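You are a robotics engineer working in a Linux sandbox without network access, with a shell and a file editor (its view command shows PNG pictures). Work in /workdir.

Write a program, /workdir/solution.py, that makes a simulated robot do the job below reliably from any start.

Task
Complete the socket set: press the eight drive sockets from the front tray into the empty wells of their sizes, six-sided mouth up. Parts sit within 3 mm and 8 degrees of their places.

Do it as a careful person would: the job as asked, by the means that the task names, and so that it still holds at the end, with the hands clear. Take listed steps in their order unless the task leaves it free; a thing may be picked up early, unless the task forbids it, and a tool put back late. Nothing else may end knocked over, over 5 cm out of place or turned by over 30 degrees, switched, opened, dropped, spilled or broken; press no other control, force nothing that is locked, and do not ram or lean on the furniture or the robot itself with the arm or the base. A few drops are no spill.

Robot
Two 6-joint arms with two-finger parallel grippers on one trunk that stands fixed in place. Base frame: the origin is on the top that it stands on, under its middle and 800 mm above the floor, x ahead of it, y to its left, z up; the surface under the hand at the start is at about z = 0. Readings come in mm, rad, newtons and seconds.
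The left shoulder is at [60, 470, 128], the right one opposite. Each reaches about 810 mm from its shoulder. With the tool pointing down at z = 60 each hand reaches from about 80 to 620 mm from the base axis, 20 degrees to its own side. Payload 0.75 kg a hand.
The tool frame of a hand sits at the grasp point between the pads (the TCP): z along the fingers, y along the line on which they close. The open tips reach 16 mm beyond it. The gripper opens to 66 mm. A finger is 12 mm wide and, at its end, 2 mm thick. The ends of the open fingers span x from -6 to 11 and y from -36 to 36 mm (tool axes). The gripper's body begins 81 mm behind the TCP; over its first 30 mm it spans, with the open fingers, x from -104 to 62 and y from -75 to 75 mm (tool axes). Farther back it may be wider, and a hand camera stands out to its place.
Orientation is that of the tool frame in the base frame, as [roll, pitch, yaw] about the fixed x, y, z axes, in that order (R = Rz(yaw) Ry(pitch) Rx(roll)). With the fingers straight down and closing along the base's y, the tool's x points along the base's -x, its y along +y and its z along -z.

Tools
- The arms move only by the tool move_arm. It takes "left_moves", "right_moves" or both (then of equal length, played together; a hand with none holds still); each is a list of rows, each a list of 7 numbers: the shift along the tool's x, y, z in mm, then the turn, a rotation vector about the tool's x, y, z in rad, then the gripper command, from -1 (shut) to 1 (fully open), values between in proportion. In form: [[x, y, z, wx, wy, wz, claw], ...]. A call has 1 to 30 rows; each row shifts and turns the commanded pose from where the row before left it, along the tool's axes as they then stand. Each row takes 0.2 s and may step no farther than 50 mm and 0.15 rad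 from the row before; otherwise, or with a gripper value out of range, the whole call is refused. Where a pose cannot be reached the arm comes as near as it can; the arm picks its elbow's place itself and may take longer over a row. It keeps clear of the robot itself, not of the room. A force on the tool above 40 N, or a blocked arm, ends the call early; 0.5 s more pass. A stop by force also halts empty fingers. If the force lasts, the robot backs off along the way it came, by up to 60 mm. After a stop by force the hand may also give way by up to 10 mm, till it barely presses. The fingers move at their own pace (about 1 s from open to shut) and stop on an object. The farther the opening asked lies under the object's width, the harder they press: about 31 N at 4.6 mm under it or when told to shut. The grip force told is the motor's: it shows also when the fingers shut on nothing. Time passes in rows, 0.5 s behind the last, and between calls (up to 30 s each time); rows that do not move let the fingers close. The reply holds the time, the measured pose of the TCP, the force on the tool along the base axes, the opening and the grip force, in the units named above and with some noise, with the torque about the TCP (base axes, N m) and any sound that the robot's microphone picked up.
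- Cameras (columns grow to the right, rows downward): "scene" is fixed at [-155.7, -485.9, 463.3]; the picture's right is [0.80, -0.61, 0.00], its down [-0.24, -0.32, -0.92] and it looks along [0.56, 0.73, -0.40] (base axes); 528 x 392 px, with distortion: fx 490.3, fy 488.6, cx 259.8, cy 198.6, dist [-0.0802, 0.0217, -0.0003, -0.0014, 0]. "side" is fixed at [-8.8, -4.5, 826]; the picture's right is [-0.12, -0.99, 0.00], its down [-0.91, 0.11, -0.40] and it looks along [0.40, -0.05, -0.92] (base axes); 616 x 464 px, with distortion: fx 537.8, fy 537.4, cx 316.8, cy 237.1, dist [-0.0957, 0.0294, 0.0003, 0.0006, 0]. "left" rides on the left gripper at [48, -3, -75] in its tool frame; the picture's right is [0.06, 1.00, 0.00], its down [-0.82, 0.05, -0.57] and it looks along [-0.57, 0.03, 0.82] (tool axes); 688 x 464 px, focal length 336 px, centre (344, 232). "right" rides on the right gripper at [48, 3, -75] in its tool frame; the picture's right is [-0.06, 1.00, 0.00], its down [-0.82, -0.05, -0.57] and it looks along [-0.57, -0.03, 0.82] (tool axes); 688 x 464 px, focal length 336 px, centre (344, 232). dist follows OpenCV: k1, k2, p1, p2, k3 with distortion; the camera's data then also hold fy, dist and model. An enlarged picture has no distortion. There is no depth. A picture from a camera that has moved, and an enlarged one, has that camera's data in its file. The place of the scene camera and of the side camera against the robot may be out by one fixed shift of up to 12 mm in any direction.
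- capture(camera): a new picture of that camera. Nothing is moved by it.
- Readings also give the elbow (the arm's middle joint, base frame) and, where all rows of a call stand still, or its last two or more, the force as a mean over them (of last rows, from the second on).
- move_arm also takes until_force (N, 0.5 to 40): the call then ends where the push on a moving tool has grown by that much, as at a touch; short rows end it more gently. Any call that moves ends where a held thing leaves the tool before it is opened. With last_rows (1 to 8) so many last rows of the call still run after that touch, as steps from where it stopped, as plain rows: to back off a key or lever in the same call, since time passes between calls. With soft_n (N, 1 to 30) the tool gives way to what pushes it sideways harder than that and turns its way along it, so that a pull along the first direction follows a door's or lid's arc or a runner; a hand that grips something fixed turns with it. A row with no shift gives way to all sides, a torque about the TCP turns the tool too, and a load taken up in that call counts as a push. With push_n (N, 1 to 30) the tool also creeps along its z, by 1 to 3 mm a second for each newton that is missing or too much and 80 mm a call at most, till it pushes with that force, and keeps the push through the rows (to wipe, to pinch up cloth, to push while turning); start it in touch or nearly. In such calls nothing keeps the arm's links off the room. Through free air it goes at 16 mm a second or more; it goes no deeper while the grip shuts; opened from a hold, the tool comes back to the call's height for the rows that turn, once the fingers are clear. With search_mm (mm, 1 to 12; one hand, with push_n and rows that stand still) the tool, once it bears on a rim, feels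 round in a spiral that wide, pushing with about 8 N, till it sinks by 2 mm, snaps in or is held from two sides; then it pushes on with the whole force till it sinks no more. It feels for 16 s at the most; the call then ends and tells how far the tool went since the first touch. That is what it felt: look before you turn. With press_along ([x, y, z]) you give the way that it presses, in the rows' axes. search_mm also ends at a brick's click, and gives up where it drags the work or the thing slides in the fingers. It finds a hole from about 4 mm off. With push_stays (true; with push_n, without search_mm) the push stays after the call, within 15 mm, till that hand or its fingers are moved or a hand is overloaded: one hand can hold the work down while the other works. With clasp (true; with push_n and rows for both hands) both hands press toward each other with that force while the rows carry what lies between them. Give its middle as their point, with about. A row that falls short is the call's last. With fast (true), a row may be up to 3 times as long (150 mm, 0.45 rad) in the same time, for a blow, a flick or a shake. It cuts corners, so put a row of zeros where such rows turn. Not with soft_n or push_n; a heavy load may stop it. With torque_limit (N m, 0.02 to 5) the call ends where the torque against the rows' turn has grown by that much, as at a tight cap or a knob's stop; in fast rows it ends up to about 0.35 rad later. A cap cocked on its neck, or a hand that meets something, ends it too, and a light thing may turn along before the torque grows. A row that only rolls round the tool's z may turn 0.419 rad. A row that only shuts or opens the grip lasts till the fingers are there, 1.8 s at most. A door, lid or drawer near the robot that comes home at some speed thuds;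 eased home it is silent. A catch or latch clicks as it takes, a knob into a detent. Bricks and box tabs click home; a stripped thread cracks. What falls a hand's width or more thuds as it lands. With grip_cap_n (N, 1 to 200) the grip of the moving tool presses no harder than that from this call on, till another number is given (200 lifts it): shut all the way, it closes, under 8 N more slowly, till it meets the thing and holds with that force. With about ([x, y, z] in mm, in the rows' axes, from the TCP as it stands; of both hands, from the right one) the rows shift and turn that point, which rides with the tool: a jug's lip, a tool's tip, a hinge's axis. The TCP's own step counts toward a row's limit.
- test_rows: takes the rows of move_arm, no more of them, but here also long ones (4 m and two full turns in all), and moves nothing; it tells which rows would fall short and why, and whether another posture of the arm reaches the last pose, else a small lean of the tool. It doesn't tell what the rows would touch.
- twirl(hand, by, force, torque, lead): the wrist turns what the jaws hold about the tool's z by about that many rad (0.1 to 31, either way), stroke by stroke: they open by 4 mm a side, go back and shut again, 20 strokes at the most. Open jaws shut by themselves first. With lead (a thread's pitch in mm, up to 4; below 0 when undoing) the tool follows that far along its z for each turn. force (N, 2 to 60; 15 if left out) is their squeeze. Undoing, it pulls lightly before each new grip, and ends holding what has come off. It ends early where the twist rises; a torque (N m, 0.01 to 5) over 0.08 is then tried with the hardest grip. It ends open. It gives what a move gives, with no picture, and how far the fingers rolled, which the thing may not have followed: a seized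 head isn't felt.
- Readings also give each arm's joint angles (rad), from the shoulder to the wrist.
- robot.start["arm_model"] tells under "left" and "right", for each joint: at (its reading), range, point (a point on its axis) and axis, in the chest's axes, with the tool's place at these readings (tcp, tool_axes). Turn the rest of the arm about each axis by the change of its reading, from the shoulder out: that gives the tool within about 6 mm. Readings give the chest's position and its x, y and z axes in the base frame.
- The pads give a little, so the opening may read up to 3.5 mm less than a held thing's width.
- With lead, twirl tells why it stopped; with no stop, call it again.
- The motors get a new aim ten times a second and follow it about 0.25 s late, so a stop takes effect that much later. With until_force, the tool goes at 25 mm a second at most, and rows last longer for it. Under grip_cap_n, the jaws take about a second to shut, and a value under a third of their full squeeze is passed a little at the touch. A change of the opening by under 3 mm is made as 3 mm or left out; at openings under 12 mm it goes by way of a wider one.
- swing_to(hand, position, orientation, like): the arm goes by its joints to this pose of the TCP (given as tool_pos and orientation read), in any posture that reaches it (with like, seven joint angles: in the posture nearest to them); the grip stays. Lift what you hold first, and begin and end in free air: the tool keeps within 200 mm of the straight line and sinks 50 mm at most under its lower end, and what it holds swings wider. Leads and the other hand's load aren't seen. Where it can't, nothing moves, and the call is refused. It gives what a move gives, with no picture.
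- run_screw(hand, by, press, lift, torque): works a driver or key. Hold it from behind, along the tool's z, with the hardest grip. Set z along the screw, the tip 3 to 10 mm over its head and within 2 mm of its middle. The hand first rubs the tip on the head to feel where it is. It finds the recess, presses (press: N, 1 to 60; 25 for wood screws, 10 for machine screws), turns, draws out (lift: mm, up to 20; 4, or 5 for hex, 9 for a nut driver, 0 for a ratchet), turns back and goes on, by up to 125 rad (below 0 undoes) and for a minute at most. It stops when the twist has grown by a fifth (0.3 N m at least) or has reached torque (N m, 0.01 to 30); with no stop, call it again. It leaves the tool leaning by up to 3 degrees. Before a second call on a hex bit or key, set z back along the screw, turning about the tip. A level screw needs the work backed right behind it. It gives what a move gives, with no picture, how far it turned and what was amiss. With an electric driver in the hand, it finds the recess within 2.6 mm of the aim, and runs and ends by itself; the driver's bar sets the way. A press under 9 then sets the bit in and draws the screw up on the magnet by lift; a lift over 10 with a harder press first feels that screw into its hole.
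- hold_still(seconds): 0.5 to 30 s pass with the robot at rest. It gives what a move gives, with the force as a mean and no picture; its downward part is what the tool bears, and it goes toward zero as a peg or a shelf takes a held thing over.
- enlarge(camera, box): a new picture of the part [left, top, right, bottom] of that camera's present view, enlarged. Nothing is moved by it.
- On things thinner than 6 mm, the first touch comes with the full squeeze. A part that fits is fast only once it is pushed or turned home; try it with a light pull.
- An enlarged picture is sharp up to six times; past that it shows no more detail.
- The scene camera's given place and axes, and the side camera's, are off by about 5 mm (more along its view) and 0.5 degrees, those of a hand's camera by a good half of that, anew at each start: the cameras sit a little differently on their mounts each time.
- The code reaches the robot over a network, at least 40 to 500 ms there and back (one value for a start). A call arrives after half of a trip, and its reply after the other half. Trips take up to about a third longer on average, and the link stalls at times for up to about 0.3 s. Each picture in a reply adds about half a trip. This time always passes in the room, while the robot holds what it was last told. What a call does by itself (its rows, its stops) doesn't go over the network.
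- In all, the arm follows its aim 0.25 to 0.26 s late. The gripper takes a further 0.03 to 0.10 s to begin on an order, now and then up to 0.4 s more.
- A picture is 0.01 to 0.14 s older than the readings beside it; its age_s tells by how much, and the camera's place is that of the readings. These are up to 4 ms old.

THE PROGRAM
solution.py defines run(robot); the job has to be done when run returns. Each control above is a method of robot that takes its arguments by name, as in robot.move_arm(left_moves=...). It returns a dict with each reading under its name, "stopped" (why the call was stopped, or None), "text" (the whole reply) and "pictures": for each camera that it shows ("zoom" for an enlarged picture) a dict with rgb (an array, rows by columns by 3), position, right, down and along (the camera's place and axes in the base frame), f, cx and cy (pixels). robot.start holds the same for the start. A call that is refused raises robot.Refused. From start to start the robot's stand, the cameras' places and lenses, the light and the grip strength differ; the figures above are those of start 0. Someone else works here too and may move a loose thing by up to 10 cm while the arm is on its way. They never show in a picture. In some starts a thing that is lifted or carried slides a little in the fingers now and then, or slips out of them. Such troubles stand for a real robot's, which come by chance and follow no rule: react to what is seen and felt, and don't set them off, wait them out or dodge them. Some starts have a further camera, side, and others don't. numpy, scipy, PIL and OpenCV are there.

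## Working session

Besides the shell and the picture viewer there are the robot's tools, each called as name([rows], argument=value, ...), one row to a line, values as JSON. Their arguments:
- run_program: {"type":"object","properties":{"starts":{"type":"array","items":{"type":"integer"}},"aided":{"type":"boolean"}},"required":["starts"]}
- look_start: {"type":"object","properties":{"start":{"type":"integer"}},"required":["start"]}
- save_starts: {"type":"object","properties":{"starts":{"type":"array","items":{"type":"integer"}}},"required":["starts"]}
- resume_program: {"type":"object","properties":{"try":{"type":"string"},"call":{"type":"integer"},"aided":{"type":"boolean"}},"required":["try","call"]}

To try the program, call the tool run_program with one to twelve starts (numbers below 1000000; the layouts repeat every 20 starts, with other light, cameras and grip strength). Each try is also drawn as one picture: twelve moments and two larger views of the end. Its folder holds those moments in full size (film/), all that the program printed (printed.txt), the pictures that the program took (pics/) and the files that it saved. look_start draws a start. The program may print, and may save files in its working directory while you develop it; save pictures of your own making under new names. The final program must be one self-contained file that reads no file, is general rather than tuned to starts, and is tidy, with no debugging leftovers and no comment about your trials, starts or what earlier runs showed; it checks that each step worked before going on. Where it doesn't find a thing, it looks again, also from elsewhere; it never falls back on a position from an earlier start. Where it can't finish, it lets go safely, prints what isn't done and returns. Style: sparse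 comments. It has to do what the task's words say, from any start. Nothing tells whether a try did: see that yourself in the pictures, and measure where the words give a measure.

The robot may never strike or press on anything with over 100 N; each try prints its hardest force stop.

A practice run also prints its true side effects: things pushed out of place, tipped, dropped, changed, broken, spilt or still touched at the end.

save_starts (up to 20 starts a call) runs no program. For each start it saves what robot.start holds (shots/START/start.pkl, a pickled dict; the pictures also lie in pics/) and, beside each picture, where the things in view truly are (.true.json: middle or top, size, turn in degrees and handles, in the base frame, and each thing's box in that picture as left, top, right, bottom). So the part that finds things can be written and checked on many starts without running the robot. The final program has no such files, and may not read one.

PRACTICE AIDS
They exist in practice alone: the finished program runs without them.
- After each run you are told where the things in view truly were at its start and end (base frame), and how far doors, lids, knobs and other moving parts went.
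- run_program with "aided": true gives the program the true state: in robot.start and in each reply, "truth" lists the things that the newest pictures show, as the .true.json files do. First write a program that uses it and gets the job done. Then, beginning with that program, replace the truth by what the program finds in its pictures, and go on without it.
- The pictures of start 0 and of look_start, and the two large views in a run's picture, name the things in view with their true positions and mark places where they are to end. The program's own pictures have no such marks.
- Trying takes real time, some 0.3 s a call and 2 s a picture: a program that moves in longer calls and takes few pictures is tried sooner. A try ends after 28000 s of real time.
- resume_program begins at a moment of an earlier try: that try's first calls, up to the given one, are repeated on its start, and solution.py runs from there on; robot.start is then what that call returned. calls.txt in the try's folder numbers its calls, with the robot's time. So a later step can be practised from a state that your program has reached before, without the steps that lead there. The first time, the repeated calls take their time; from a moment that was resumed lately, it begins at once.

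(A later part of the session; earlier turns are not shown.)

```bash
cd /workdir; sed -n 1100,1440p solution.py
```

```text
        arm, zoom = self.arm, zoom or (4.0 if self.socket.radius < 11 else 3.0)
        return arm.picture(arm.place_of(self.top), zoom).posed(*arm.mount())

    def calibrate(self):
        """Measures the hold while the socket still stands where it was."""
        socket, view, (p, R) = self.socket, self.picture(), self.arm.pose()
        normal = R.T @ socket.normal
        guess = (R.T @ (socket.top - p)) * [1, 0, 1]
        a, b = plane_axes(normal)
        centres = guess + grid(np.arange(-4, 4.1, 0.4), np.arange(-2, 2.1, 0.4)) @ [a, b]
        best = centres[rim_scores(view, socket.radius, centres, normal, 0.5).argmax()]
        rim = trace_rim(view, best, socket.radius, normal, 0.9, n=96)
        if not rim or abs(rim.outer - socket.radius) > 0.7 or rim.oval > 0.05:
            return False
        self.top, self.axis, socket.radius = rim.centre, unit(-normal * [1, 0, 1]), rim.outer
        slopes = image_slopes(view, view.f / 600)
        socket.bore = max(rim.outer - np.arange(0.7, 2.0, 0.05),
                          key=lambda r: circle_scores(view, slopes, r, self.top, normal))
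        return True

    def locate(self, span, depth):
        """Finds the rim near where it is expected, whether or not the fingers hold the socket yet."""
        view, socket = self.picture(2.5), self.socket
        sight, slopes = unit(self.top - view.C), image_slopes(view, view.f / 400)
        across = np.arange(-span, span + 0.01, 0.4)
        tops = self.top + grid(across, across, np.arange(-depth, depth + 0.01, 1.5)) @ [*plane_axes(sight), sight]
        scores = sum(circle_scores(view, slopes, r, tops, self.axis) for r in (socket.radius, socket.bore)) / 2
        if scores.max() > 0.3:
            self.top = tops[scores.argmax()]
        return scores.max() > 0.3

    def measure(self):
        """The socket may have slid along its axis, or have swung about the middle of the grip."""
        view, found, socket = self.picture(), [], self.socket
        slopes = image_slopes(view, view.f / 600)
        depth = (TIP - self.top[2]) / self.axis[2] / 2
        for swing in np.arange(-30, 31) * 0.02:
            axis = turn([0, swing, 0]) @ self.axis
            tops = self.top + depth * self.axis + np.arange(-depth - 9, depth + 2, 0.15)[:, None] * axis
            scores = sum(circle_scores(view, slopes, r, tops, axis) for r in (socket.radius, socket.bore)) / 2
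            found.append((scores.max() * (0.93 if swing else 1), tops[scores.argmax()], axis))
        score, top, axis = max(found, key=lambda f: f[0])
        if score > 0.4:
            self.top, self.axis = top, axis
        return score > 0.4

    def upright(self, yaw):
        """The attitude with that yaw in which the socket is vertical."""
        return attitude(yaw) @ turn_onto(self.axis, UP)


# ---------------------------------------------------------------- the job

COUNT = 8
CLEAR = 90.0        # level at which the TCP passes over everything, also with a socket in the fingers
SLANT = 0.82        # lean of the hand at a lying socket: a little over half of the quarter turn that stands it up
TILT = 0.09         # a socket that leans a little slips off the edge of a well's mouth into it

# The left hand's round of the work space for a survey: x, y, z and pitch. The right hand's is its mirror image.
STOPS = [(260, 50, 170, 0), (240, 110, 150, 0), (230, 210, 150, 0), (245, 255, 150, 0), (320, 210, 150, 0),
         (410, 210, 150, 0), (470, 230, 150, 0.1), (480, 170, 140, 0), (450, 70, 135, 0.3), (420, 70, 130, 0),
         (330, 50, 140, 0)]

# A grasp from above: the fingertips are led to goal, opened by gap more than width, and must get below level.
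Grasp = namedtuple('Grasp', 'merit goal R width gap level')


class Job:
    def __init__(self, robot):
        self.robot = robot
        self.arms = [Arm(robot, 'left'), Arm(robot, 'right')]
        self.map = Map(self.arms)
        self.case, self.hold = None, None
        self.wells, self.sockets = [], []
        self.missing, self.surveys, self.looks = COUNT, 0, 0
        self.mapped, self.sized, self.stale = False, False, False

    def rise(self, arm):
        p, R = arm.pose()
        return at_level(p, max(p[2], CLEAR)), R

    def open_up(self, arm):
        """The fingers open wide only above the sockets."""
        if arm.pose()[0][2] < CLEAR - 10:
            arm.travel(self.rise(arm))
        arm.grip = 1.0

    def park(self, arm):
        arm.travel(self.rise(arm), (np.array([290.0, 340.0 * arm.sign, 220.0]), attitude()))
        arm.parked = True

    def engage(self, arm):
        """Only one arm is over the case at a time."""
        for other in self.arms:
            if other is not arm and not other.parked:
                self.park(other)
        arm.parked = False

    # ------------------------------------------------------------ looking

    def survey(self):
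        """Maps the case and the sockets in it, from other places each time."""
        shift = np.array([-15, -10, 10]) * (0, 1, -1)[self.surveys % 3]
        self.surveys += 1
        parts = [Map([arm]) for arm in self.arms]
        for arm, part in zip(self.arms, parts):
            self.engage(arm)
            self.open_up(arm)
            arm.views = []
            for k, (x, y, z, pitch) in enumerate(STOPS):
                arm.travel(((shift + [x, y, z]) * [1, arm.sign, 1], attitude(0, pitch)))
                arm.views.append(arm.picture())
                part.explore(arm.views[-1], doubt=(14, 8, 6)[k] if k < 3 else 4)
            arm.true_lens = camera_on_fingers(arm.views, arm.lens, arm.lens_axes)
        self.map = parts[0]
        self.map.join(parts[1])
        self.map.complete(self.map.views)
        if sum(len({view.arm for view, _ in mark.seen}) == 2 for mark in self.map.marks) < 4:
            raise Trouble('the pictures of the two hands do not fit together')
        self.case = Case(self.map.marks)
        for mark in self.case.seated:
            mark.level, mark.spread = TOP, 0.05
        self.map.adjust(4)

    def look_into(self, arm, gap):
        """Measures the well in a gap, from further sides while the pictures leave doubt."""
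        views = []
        for swing, ahead in ((0.7, 15), (-0.7, 15), (-0.25, 25), (0.25, 5)):
            arm.travel(arm.stance(gap[0], np.array([ahead, 0, 70.0]), swing))
            views.append(arm.picture(gap[0], 2.0))
            self.map.track(views[-1])
            if len(views) > 1:
                well = Well(views, gap, self.case.seated)
                if well.score > 0.47 or max(well.mouth_score, well.floor_score) < 0.33:
                    break
        return well

    def find_wells(self):
        gaps, wells = self.case.gaps(), []
        for arm in self.arms[::-1]:
            self.engage(arm)
            mine = [g for g in gaps if min(self.arms, key=lambda a: norm(g[0] - a.chain.points[1])) is arm]
            wells += [self.look_into(arm, gap) for gap in sorted(mine, key=lambda g: -abs(self.case.bearing(g[0])))]
        self.wells = sorted((w for w in wells if w.score > 0.33), key=lambda w: -w.score)[:self.missing]
        if len(self.wells) < self.missing:
            raise Trouble('only %d empty wells were found' % len(self.wells))
        graded = np.polyfit([w.radius for w in self.wells], [w.depth for w in self.wells], int(self.missing > 2))
        for well in self.wells:
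            well.takes = np.array([well.radius + 0.5, np.polyval(graded, well.radius)])
        self.mapped, self.sized = True, False
        self.assign()
        self.stale = not self.sized

    def overhead(self, arms, stops):
        """Pictures from straight above the tray, tied to the map."""
        back = (12, 0, 24)[self.looks % 3]
        self.looks += 1
        for arm in sorted(arms, key=lambda a: a.parked):
            self.engage(arm)
            self.open_up(arm)
            for y in stops:
                for ease in range(0, 100, 5):
                    R = attitude(0, -0.25, -0.006 * ease * arm.sign)
                    p = self.case.tray(-back, (y + ease) * arm.sign, 225) - R @ arm.lens
                    if arm.reaches(p, R):
                        break
                arm.travel((p, R))
                view = arm.picture()
                self.map.track(view)
                yield view

    def scan_tray(self):
        """Finds anew the sockets that stand loose."""
        for mark in self.map.marks:
            mark.present &= self.case.inset(mark.p) < 12
        views = []
        for view in self.overhead(self.arms, (150, 85, 20)):
            self.map.explore(view, doubt=2, within=lambda p: self.case.room(p) > 0)
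            views.append(view)
        if sum(mark.shows_in(view) for mark in self.case.seated for view in views) < 6:
            self.mapped = False
            raise Trouble('the case is not where it was')
        self.map.complete(views)
        self.assign()
        self.stale = False

    def assign(self):
        """A socket goes by its width and its length: its rim ends level with the others."""
        case, wells = self.case, [w for w in self.wells if not w.filled]
        self.sockets = [Socket((m.outer - 0.2, m.p[2] - FLOOR), m.p, mark=m) for m in self.map.marks
                        if m.present and len(m.seen) >= 2 and case.room(m.p) > 3 and 22 < m.p[2] - FLOOR < 33]
        cost = np.array([[(w.takes - s.size) ** 2 @ [4, 1.5] for w in wells] for s in self.sockets])
        cost = cost.reshape(len(self.sockets), len(wells))
        for i, j in zip(*linear_sum_assignment(np.minimum(cost, 30))):
            if cost[i, j] < (3 if self.sized else 15):
                self.sockets[i].well = wells[j]
        placed = [s for s in self.sockets if s.well]
        if not self.sized and len(placed) == len(wells):
            self.sized = True
            for socket in placed:
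                socket.well.takes = socket.size

    def search(self, arms, sizes, middle=False):
        """Looks for a lying socket of one of the sizes: all over the tray, or more closely in its middle."""
        stops, span, zoom = ((-10, 25, 60), 36, 3.3) if middle else ((150, 85, 20), TRAY[1], 2.0)
        views = [view.arm.picture(self.case.tray() if middle else at_level(view.C, FLOOR), zoom).posed(view.C, view.R)
                 for view in self.overhead(arms, stops)]
        steps = grid(np.arange(-TRAY[0], TRAY[0], 2), np.arange(-span, span, 2))
        places = np.array([self.case.tray(x, y) for x, y in steps])
        score, socket = max((find_lying(views, places[self.case.room(places) > size[0] - 3], size) for size in sizes),
                            key=lambda found: found[0])
        if score < 0.3:
            raise Trouble('no lying socket was found in the tray')
        return socket

    def posts(self):
        return [(m.p, m.outer) for m in self.case.seated] + [(w.at(TOP), w.takes[0]) for w in self.wells if w.filled]

    def changes(self):
        """Takes the survey's pictures anew. Returns places for a fallen socket, and how much each has changed."""
        case = self.case
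        places = case.tray(70) + grid(np.arange(-180, 157, 4.0), np.arange(-292, 293, 4.0), np.arange(0, 49, 4.0))
        buried = (np.abs(case.local(places - case.tray(70))) < [155, 250]).all(1) & (places[:, 2] < DECK)
        places = places[~buried & (case.room(places) < -2) & (distances(places, self.posts()) > 4)]
        filled = [w for w in self.wells if w.filled]
        total, count = 0, 0.7
        for arm in sorted(self.arms, key=lambda a: a.parked):
            self.engage(arm)
            self.open_up(arm)
            usual = np.percentile([view.gray for view in arm.views], 75, axis=0)
            free = (usual > 0.35 * np.percentile(usual, 75)).astype(float)      # not hidden by the fingers
            for old in arm.views:
                arm.travel(arm.hand_under(old.C, old.R))
                new = arm.picture()
                self.map.track(new)
                telling = np.linalg.norm(places - new.C, axis=1) < 280
                for z in (DECK, TOP):
                    crossing = lifted(new, places, z)
                    for well in filled:
                        telling &= np.linalg.norm(crossing - well.at(z)[:2], axis=1) > well.takes[0] + 4
                change, weight = (telling * np.nan_to_num(new.sample(places, image))
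                                  for image in differences(old, new, free))
                total, count = total + change, count + weight
        return places, total / count

    def find_stray(self, sizes):
        """Looks closely where the pictures have changed. Returns a socket that has fallen outside the tray, if any."""
        places, votes = self.changes()
        left, found = votes.copy(), (0.43, None)
        for _ in range(4):
            spot = places[left.argmax()]
            if left.max() < 0.47 or found[0] > 0.58:
                break
            near = np.linalg.norm((places - spot)[:, :2], axis=1) < 30
            cloud, views = places[near & (votes > 0.7 * left.max())], []
            left[near] = 0
            arm = min(self.arms, key=lambda a: norm(spot - a.chain.points[1]))
            self.engage(arm)
            for swing in np.array([-1.2, 0, 1.2]) + (0, 0.3, -0.3)[self.looks % 3]:
                arm.travel(arm.stance(at_level(spot, TOP), np.array([-15, 0, 75.0]), swing))
                views.append(arm.picture(cloud.mean(0), 2.0))
                self.map.track(views[-1])
            found = max([found] + [find_tumbled(views, cloud, size, self.posts()) for size in sizes],
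                        key=lambda f: f[0])
        return found[1]

    # ------------------------------------------------------------ handling

    def clearance(self, P, socket):
        """How far the points stay from the tray's walls and from the other sockets that stand in it."""
        others = [(s.top, s.radius) for s in self.sockets if s is not socket and s.mark.present]
        return min(self.case.room(P).min(), distances(P, others).min())

    def plan(self, *places):
        """The arm that reaches all the places with the least lean, and that lean."""
        for lean in np.arange(0, 1.0, 0.03):
            for arm in sorted(self.arms, key=lambda a: norm(places[-1] - a.chain.points[1])):
                attitudes = [attitude(arm.heading(p), lean) for p in places]
                if all(arm.chain.stretch(p - R @ [2, 0, 5], R) < STRETCH for p, R in zip(places, attitudes)):
                    return arm, lean
        return None, np.inf

    def pick(self, arm, socket, lean):
        self.engage(arm)
        mark, depth = socket.mark, 0.38 * socket.length
        axis = attitude(0, lean).T @ -UP
        top = np.array([3.0, 0, TIP - depth / 2]) - axis * depth / 2
        liked, options = (0, 0.8, -0.8, 1.6)[socket.well.tries % 4], []
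        for swing, gap in grid(np.arange(-4, 5) * 0.4, (14.0, 8.0)):
            R = attitude(arm.heading(socket.top) + swing, lean)
            room = self.clearance(socket.top + (finger_points(2 * socket.radius + gap) - top) @ R.T, socket)
            if swing == 0 or arm.reaches(socket.top - R @ top, R):
                options.append((min(room, 6) - 1.5 * abs(swing - liked) + 0.4 * gap, R, gap))
        _, R, gap = max(options, key=lambda option: option[0])
        arm.grip = 2 * (2 * socket.radius + gap) / OPEN - 1
        arm.travel(self.rise(arm), arm.above(top, socket.top, R, 36))
        if mark not in self.map.track(arm.picture()):
            raise Trouble('%s is not where it was' % socket)
        socket.top = mark.p
        arm.slide(top, socket.top + 17 * UP, 9)
        if not (arm.slide(top, socket.top + 6 * UP, 5.5, feel=4) and arm.slide(top, socket.top, 3, feel=4)):
            raise Trouble('the fingers did not get down beside %s' % socket)
        arm.fingers(0)
        mark.present = False
        hold = Hold(arm, socket, top, axis)
        if abs(arm.width - 2 * socket.radius) > 3.5 or not (hold.calibrate() or hold.measure()):
            arm.fingers(2 * socket.radius + gap)
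            raise Trouble('%s was not grasped well' % socket)
        self.hold = hold

    def let_go(self):
        arm = self.hold.arm
        arm.fingers(max(2 * self.hold.socket.radius, arm.width) + 6)
        arm.play([], rest=2)
        self.hold = None

    def carry(self, goal, R):
        arm = self.hold.arm
        arm.travel(self.rise(arm), arm.above(self.hold.foot, goal, R, 64 - goal[2]))

    def approach(self):
        """Brings the held socket over its well and takes its bearings there. Tells whether it can go on."""
        hold = self.hold
        arm, well = hold.arm, hold.socket.well
        out, heading = self.case.outward(well.at(0)), arm.heading(well.at(0))
        along = either_way(angle_of(out) + np.pi / 2, heading)
        for _ in range(3):
            axis = hold.axis
            attitudes = [turn(TILT * np.cross(out, UP)) @ hold.upright(yaw) for yaw in (along, heading)]
            attitudes.append(hold.upright(heading))
            R = next((R for R in attitudes if arm.reaches(well.at(DECK) - R @ hold.foot, R)), None)
            if R is None:
                return False
            self.carry(well.at(DECK), R)
            arm.slide(hold.foot, well.at(48), 5)
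            if not hold.measure() or hold.top[2] > TIP - 3:
                return False
            if norm(axis - hold.axis) < 0.06:
                break
        self.map.track(arm.picture())
        return True
```

```bash
cd /workdir; sed -n 1440,1759p solution.py
```

```text
        return True

    def sink(self, aim):
        """Feels the socket's foot into the well, as far as the fingers can follow. Returns its height above DECK."""
        arm, foot, well = self.hold.arm, self.hold.foot, self.hold.socket.well
        if arm.place_of(foot)[2] > TOP + 4:
            arm.slide(foot, well.at(TOP + 3) + aim, 4)
        arm.slide(foot, well.at(DECK + 6) + aim, 3.5, feel=3)
        for k in range(3):
            arm.slide(foot, well.at(DECK - 5.5) + aim, 1.5, feel=2 + 0.5 * k, steer=0.4)
            off = arm.place_of(foot) - well.at(DECK)
            strayed = k > 0 and norm(off[:2]) > 2.3
            if k == 2 or strayed or not -4 < off[2] < 2.5:
                return off[2]
            arm.stir(foot, 1.5 + 0.5 * k, 0.8 + 0.2 * k)

    def insert(self):
        """Tells whether the held socket went into its well. One that stops high stands on the case's outer ledge."""
        hold = self.hold
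        arm, well = hold.arm, hold.socket.well
        out = self.case.outward(well.at(0))
        aim, axis = 0.3 * out, None
        for attempt in range(7):
            if (attempt % 3 == 0 or norm(axis - hold.axis) > 0.06) and not self.approach():
                return False
            axis = hold.axis
            height = self.sink(aim)
            seen = hold.measure()
            foot = arm.place_of(hold.foot) - well.at(DECK)
            if seen and foot[2] < -3.3 and norm(foot[:2]) < 3.5 + 1.5 * (foot[2] < -4.5) and hold.tilt() < 0.22:
                return True
            aim = aim - 0.9 * out if height > 2.5 and aim @ out > -1 else 1.1 * turn([0, 0, 2.4 * (attempt + 1)]) @ out
            arm.slide(hold.foot, at_level(arm.place_of(hold.foot), max(height, 0) + DECK + 8), 5, steer=0.3)
        return False

    def nudge(self, arm, top, radius, shift):
        """Leads a seated socket along its row. The fingertips rest flat on its rim, which keeps it upright."""
        R = attitude(either_way(angle_of(shift), arm.heading(top)))
        if not arm.reaches(top - R @ TIPS, R):
            return
        arm.grip = 2 * (2 * radius - 5) / OPEN - 1
        arm.travel(arm.above(TIPS, top, R, 22))
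        self.map.track(arm.picture())
        arm.slide(TIPS, top + 3 * UP, 5, feel=5)
        arm.slide(TIPS, top - 5 * UP, 1.5, feel=2)
        arm.lead(TIPS, shift)
        arm.slide(TIPS, at_level(arm.place_of(TIPS), TOP + 22), 26, steer=0)

    def align(self, arm, well):
        """Brings back what has slid along the row: a well's socket or those beside it. Tells whether it sits true."""
        along, home = self.case.along(well.at(0)), well.at(TOP)
        beside = [(place, radius) for place, radius in self.posts() if norm(place - home) < 36]
        posts = [(home, well.takes[0])] + sorted(beside, key=lambda post: norm(post[0] - home))
        for k in range(5):
            arm.fingers(2 * well.takes[0] + 7)
            view = arm.picture(home, 2.0)
            self.map.track(view)
            slips = [slip_in_row(view, place, radius, along) for place, radius in posts]
            astray = [(*post, slip) for post, slip in zip(posts, slips) if slip and abs(slip) > 1.8]
            if slips[0] is None or not astray or k == 4:
                return slips[0] is not None and abs(slips[0]) < 2.5
            place, radius, slip = astray[0]
            self.nudge(arm, place + slip * along, radius, -slip * along)

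    def seat(self, arm, well):
        """Presses the socket in a well home with both fingertips on its rim, and checks it."""
        arm.slide(TIPS, at_level(arm.place_of(TIPS), TOP + 20), 24, steer=0)
        for force in (8, 16, 26):
            lean = np.arccos(-arm.pose()[1][2, 2])
            tips = TIPS + [5 * min(lean / 0.15, 1), 0, 0]
            arm.fingers(2 * well.takes[0] - 5)
            arm.slide(tips, well.at(TOP + 4), 6, feel=5)
            arm.slide(tips, well.at(TOP - 5), 3, feel=force, steer=0.3)
            level = arm.place_of(tips)[2]
            arm.slide(tips, at_level(arm.place_of(tips), TOP + 22), 26, steer=0)
            if TOP - 3 < level < TOP + 1.5 and self.align(arm, well):
                well.filled, self.missing = True, self.missing - 1
                return
        raise Trouble('a socket did not go home in its well')

    def free_spot(self):
        """A place on the tray's floor that is far from the loose sockets and near the middle."""
        case = self.case
        spots = [case.tray(5, y) for y in np.arange(-140, 141, 5.0)]
        others = [s for s in self.sockets if s.mark.present]
        return max(spots, key=lambda p: min([norm((p - s.top)[:2]) - s.radius for s in others] + [35])
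                   - 0.02 * norm(p - case.tray(5)))

    def put_down(self):
        """Stands the held socket in the tray."""
        hold, spot = self.hold, self.free_spot()
        arm = hold.arm
        self.carry(spot, hold.upright(arm.heading(spot)))
        hold.measure()
        arm.slide(hold.foot, spot + 12 * UP, 9)
        arm.slide(hold.foot, spot - 6 * UP, 2, feel=2.5)
        self.let_go()
        arm.fingers(arm.width + 8)
        arm.slide(hold.top, arm.place_of(hold.top) + 30 * UP, 30, steer=0)

    def fit(self, socket):
        arm, lean = self.plan(socket.top, socket.well.at(52))
        direct = lean < 0.45
        if not direct:
            arm, lean = self.plan(socket.top, self.free_spot() + 30 * UP)
        try:
            self.pick(arm, socket, lean)
        finally:
            socket.well.tries += 1
        if not (direct and self.insert()):
            raise Trouble('%s goes back for a new grasp' % socket)
        self.let_go()
        socket.well.takes = socket.size
        self.seat(arm, socket.well)

    # ------------------------------------------------------------ sockets that have slipped

    def lay_down(self, arm, R):
        """Lowers what the fingers hold onto a free place of the tray, and lets go of it gently."""
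        spot = self.free_spot()
        arm.travel(self.rise(arm), (at_level(spot, CLEAR), attitude(arm.heading(spot))), arm.above(TIPS, spot, R, 50))
        arm.slide(TIPS, spot + 24 * UP, 9, feel=6)
        arm.slide(TIPS, spot, 2.5, feel=2.5)
        for _ in range(2):
            arm.fingers(arm.width + 5)
            arm.play([], rest=4)
        arm.slide(TIPS, arm.place_of(TIPS) + 40 * UP, 20, steer=0)

    def straddle(self, arm, grasps):
        """Lowers the open fingers round a fallen socket. Returns the best grasp for which they got far enough down."""
        for _ in range(5):
            grasp = max(grasps, key=lambda g: g.merit)
            arm.travel(self.rise(arm))
            arm.grip = 2 * (grasp.width + grasp.gap) / OPEN - 1
            arm.travel(arm.above(TIPS, grasp.goal, grasp.R, 50))
            self.map.track(arm.picture())
            arm.slide(TIPS, grasp.goal + 32 * UP, 9)
            arm.slide(TIPS, grasp.goal, 3, feel=4.5)
            if arm.place_of(TIPS)[2] < grasp.level:
                return grasp
            grasps = [g for g in grasps
                      if norm(g.goal - grasp.goal) + 12 * norm(np.cross(g.R[:, 1], grasp.R[:, 1])) > 4]
            if not grasps:
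                break
        raise Trouble('the fingers did not get down beside a fallen socket')

    def take(self, arm, socket, grasps):
        """Grips a fallen socket from above and lays it lengthwise in the tray."""
        if not grasps:
            raise Trouble('%s lies out of reach' % socket)
        self.engage(arm)
        grasp = self.straddle(arm, grasps)
        arm.fingers(0)
        if not 2 * socket.radius - 4 < arm.width < max(grasp.width, socket.length) + 4:
            arm.fingers(grasp.width + grasp.gap)
            raise Trouble('%s was not grasped' % socket)
        yaw = angle_of(-grasp.R[:, 0]) + angle_of(self.case.left) - angle_of(socket.normal)
        self.lay_down(arm, attitude(either_way(yaw, arm.heading(self.free_spot()))))

    def fetch(self, socket):
        """Brings a socket that has fallen outside back to the tray."""
        arm, lean = self.plan(socket.top + 10 * UP, self.free_spot())
        if not arm:
            raise Trouble('%s lies out of reach' % socket)
        posts, grasps = self.posts(), []
        for swing, shift, gap in grid(np.arange(-16, 17) * 0.1, (0, 0.15, 0.3, -0.15), (14, 8)):
            R = attitude(arm.heading(socket.top), lean) @ turn([0, 0, swing])
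            endwise, sidewise = abs(R[:, 1] @ socket.normal), norm(np.cross(R[:, 1], socket.normal))
            width = socket.length * endwise + 2 * socket.radius * sidewise
            goal = socket.middle + shift * socket.length * socket.normal + (5 - 4 * socket.normal[2]) * R[:, 2]
            room = distances(goal + (finger_points(width + gap) - TIPS) @ R.T, posts).min()
            merit = (2 * min(room, 2) + 0.2 * gap + 0.6 * min(goal[2], TOP + 3)
                     - 15 * min(endwise, sidewise) - 2 * endwise - 6 * abs(shift) - 0.3 * abs(swing))
            if endwise < 0.3 or sidewise < 0.55 and shift == 0:
                grasps.append(Grasp(merit, goal, R, width, gap, goal[2] + 3.5))
        self.take(arm, socket, grasps)

    def centre(self, socket):
        """Brings a socket that lies in the tray to the middle of it. Returns the arm that did it."""
        arm = min(self.arms, key=lambda a: norm(socket.top - a.chain.points[1]))
        heading, grasps = arm.heading(socket.top), []
        for by_ends, pitch, shift, gap in grid((0, 1), (0, -0.25, 0.25), (0, -1, 1), (14, 8)):
            width, extent = (socket.length, 2 * socket.radius) if by_ends else (2 * socket.radius, socket.length)
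            yaw = either_way(angle_of(socket.normal) + by_ends * np.pi / 2, heading)
            R = attitude(yaw, pitch)
            aside = shift * extent / 4 + pitch * (socket.radius - 3)
            goal = at_level(socket.middle + aside * level_way(yaw), FLOOR + 2 + 5 * abs(pitch))
            room = self.clearance(goal + (finger_points(width + gap) - TIPS) @ R.T, socket)
            merit = min(room, 4) + 0.2 * gap - by_ends - 2 * abs(pitch) - 0.5 * abs(shift)
            if arm.reaches(goal - R @ TIPS, R):
                grasps.append(Grasp(merit, goal, R, width, gap, socket.top[2] - 1))
        self.take(arm, socket, grasps)
        return arm

    def stand_up(self, socket):
        """Takes a socket that lies lengthwise from the side of its mouth, rolls the hand over and stands it down."""
        arm = self.arms[int(self.case.local(socket.normal)[1] < 0)]
        yaw, pad = angle_of(-socket.normal), np.array([4.0, 0, 10])
        R = attitude(yaw, SLANT)
        self.engage(arm)
        arm.grip = min(2 * (2 * socket.radius + 22) / OPEN - 1, 1)
        post = socket.top + 15 * socket.normal + 15 * UP
        arm.travel(self.rise(arm), (at_level(post, CLEAR + 20), attitude(yaw)), (at_level(post, CLEAR) - R @ pad, R))
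        arm.settle(pad, post, R)
        p, now = arm.pose()
        hold = Hold(arm, socket, now.T @ (socket.top - p), now.T @ -socket.normal)
        if not hold.locate(8, 3):
            raise Trouble('the mouth of %s was not seen' % socket)
        top = arm.place_of(hold.top)
        arm.settle(pad, top - 0.3 * socket.length * socket.normal + max(9.5 - socket.radius, 0) * UP, R)
        arm.fingers(0)
        if not arm.holds():
            raise Trouble('%s was not grasped' % socket)
        p, now = arm.pose()
        hold.top, hold.axis = (now.T @ (top - p)) * [1, 0, 1], unit((now.T @ -socket.normal) * [1, 0, 1])
        self.hold, spot = hold, self.case.tray(height=top[2] - socket.top[2])
        up, over = at_level(spot, CLEAR + 10), hold.upright(arm.sign * np.pi / 2)
        arm.travel((at_level(p, up[2]), R), (up, R @ turn([0, 0, -arm.sign * np.pi / 2])), (up, over))
        hold.locate(5, 6)
        arm.travel((spot + 15 * UP - over @ hold.foot, over))
        arm.settle(hold.foot, spot, over)
        self.let_go()
        arm.fingers(arm.width + 12)
        arm.travel((self.rise(arm)[0], over), (up + 20 * UP, attitude()), speed=20.0)

    def look_around(self, wells):
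        """Looks for the sockets that do not stand in the tray: in their wells first, then all over the case."""
        for well in wells:
            well.tries += 1
            arm = min(self.arms, key=lambda a: norm(well.at(0) - a.chain.points[1]))
            self.engage(arm)
            self.open_up(arm)
            arm.travel(self.rise(arm), arm.stance(well.at(TOP), np.array([4.0, 0, 60])))
            view = arm.picture(well.at(TOP), 2.0)
            self.map.track(view)
            radius = well.takes[0]
            rims = (trace_rim(view, well.at(TOP + h), radius, reach=2.2) for h in (0, 4, 8, 12))
            if (any(rim and rim.cover > 0.6 and rim.both > 0.3 and abs(rim.outer - radius) < 0.7 for rim in rims)
                    or slip_in_row(view, well.at(TOP), radius, self.case.along(well.at(0))) is not None):
                return self.seat(arm, well)
        stray = self.find_stray([w.takes for w in wells])
        for well in wells:
            well.sought = not stray or well.tries % 3 == 0
        if stray:
            self.stale = True
            self.fetch(stray)

    def retrieve(self, wells):
        """Stands up a socket that lies in the tray."""
        self.stale = True
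        for well in wells:
            well.tries, well.sought = well.tries + 1, False
        socket = self.search(self.arms, [w.takes for w in wells])
        for _ in range(2):
            socket = self.search([self.centre(socket)], [socket.size], middle=True)
            off = np.abs(self.case.local(socket.middle - self.case.tray()))
            if off.max() < 22 and abs(self.case.local(socket.normal)[1]) > 0.95:
                return self.stand_up(socket)

    def empty_hands(self):
        for arm in self.arms:
            if arm.holds() and self.hold and abs(self.hold.axis[0]) < 0.6:
                self.put_down()
            elif arm.holds():
                self.lay_down(arm, attitude(arm.heading(self.case.tray())))
        self.hold = None

    # ------------------------------------------------------------ the whole

    def attempt(self, step, *details):
        """Tells whether a step went through."""
        try:
            step(*details)
            return True
        except (Trouble, self.robot.Refused, np.linalg.LinAlgError) as trouble:
            print(trouble)
            self.stale = True
            return False

    def next_step(self, wells):
        self.empty_hands()
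        standing = [s for s in self.sockets if s.well in wells]
        lost = [w for w in wells if not w.sought and all(s.well is not w for s in standing)]
        if not self.mapped:
            self.survey()
            self.find_wells()
        elif self.stale:
            self.scan_tray()
        elif lost:
            self.look_around(lost)
        elif standing:
            plans = {s: self.plan(s.top, s.well.at(52)) for s in standing}
            self.fit(min(standing, key=lambda s: (s.well.tries, plans[s][1] > 0.45, plans[s][0].parked)))
        else:
            self.retrieve(wells)

    def work(self):
        for _ in range(12 * COUNT):
            wells = [w for w in self.wells if not w.filled and w.tries < 10]
            if not (wells if self.mapped else self.surveys < 5):
                break
            self.attempt(self.next_step, wells)

    def finish(self):
        if not self.attempt(self.empty_hands):
            self.attempt(self.empty_hands)
        for arm in sorted(self.arms, key=lambda a: a.parked):
            self.attempt(self.park, arm)
        if self.missing:
            print('not done: %d of the %d sockets are not seated' % (self.missing, COUNT))
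        else:
            print('all %d sockets are seated' % COUNT)


def run(robot):
    job = Job(robot)
    try:
        job.work()
    finally:
        job.finish()
```

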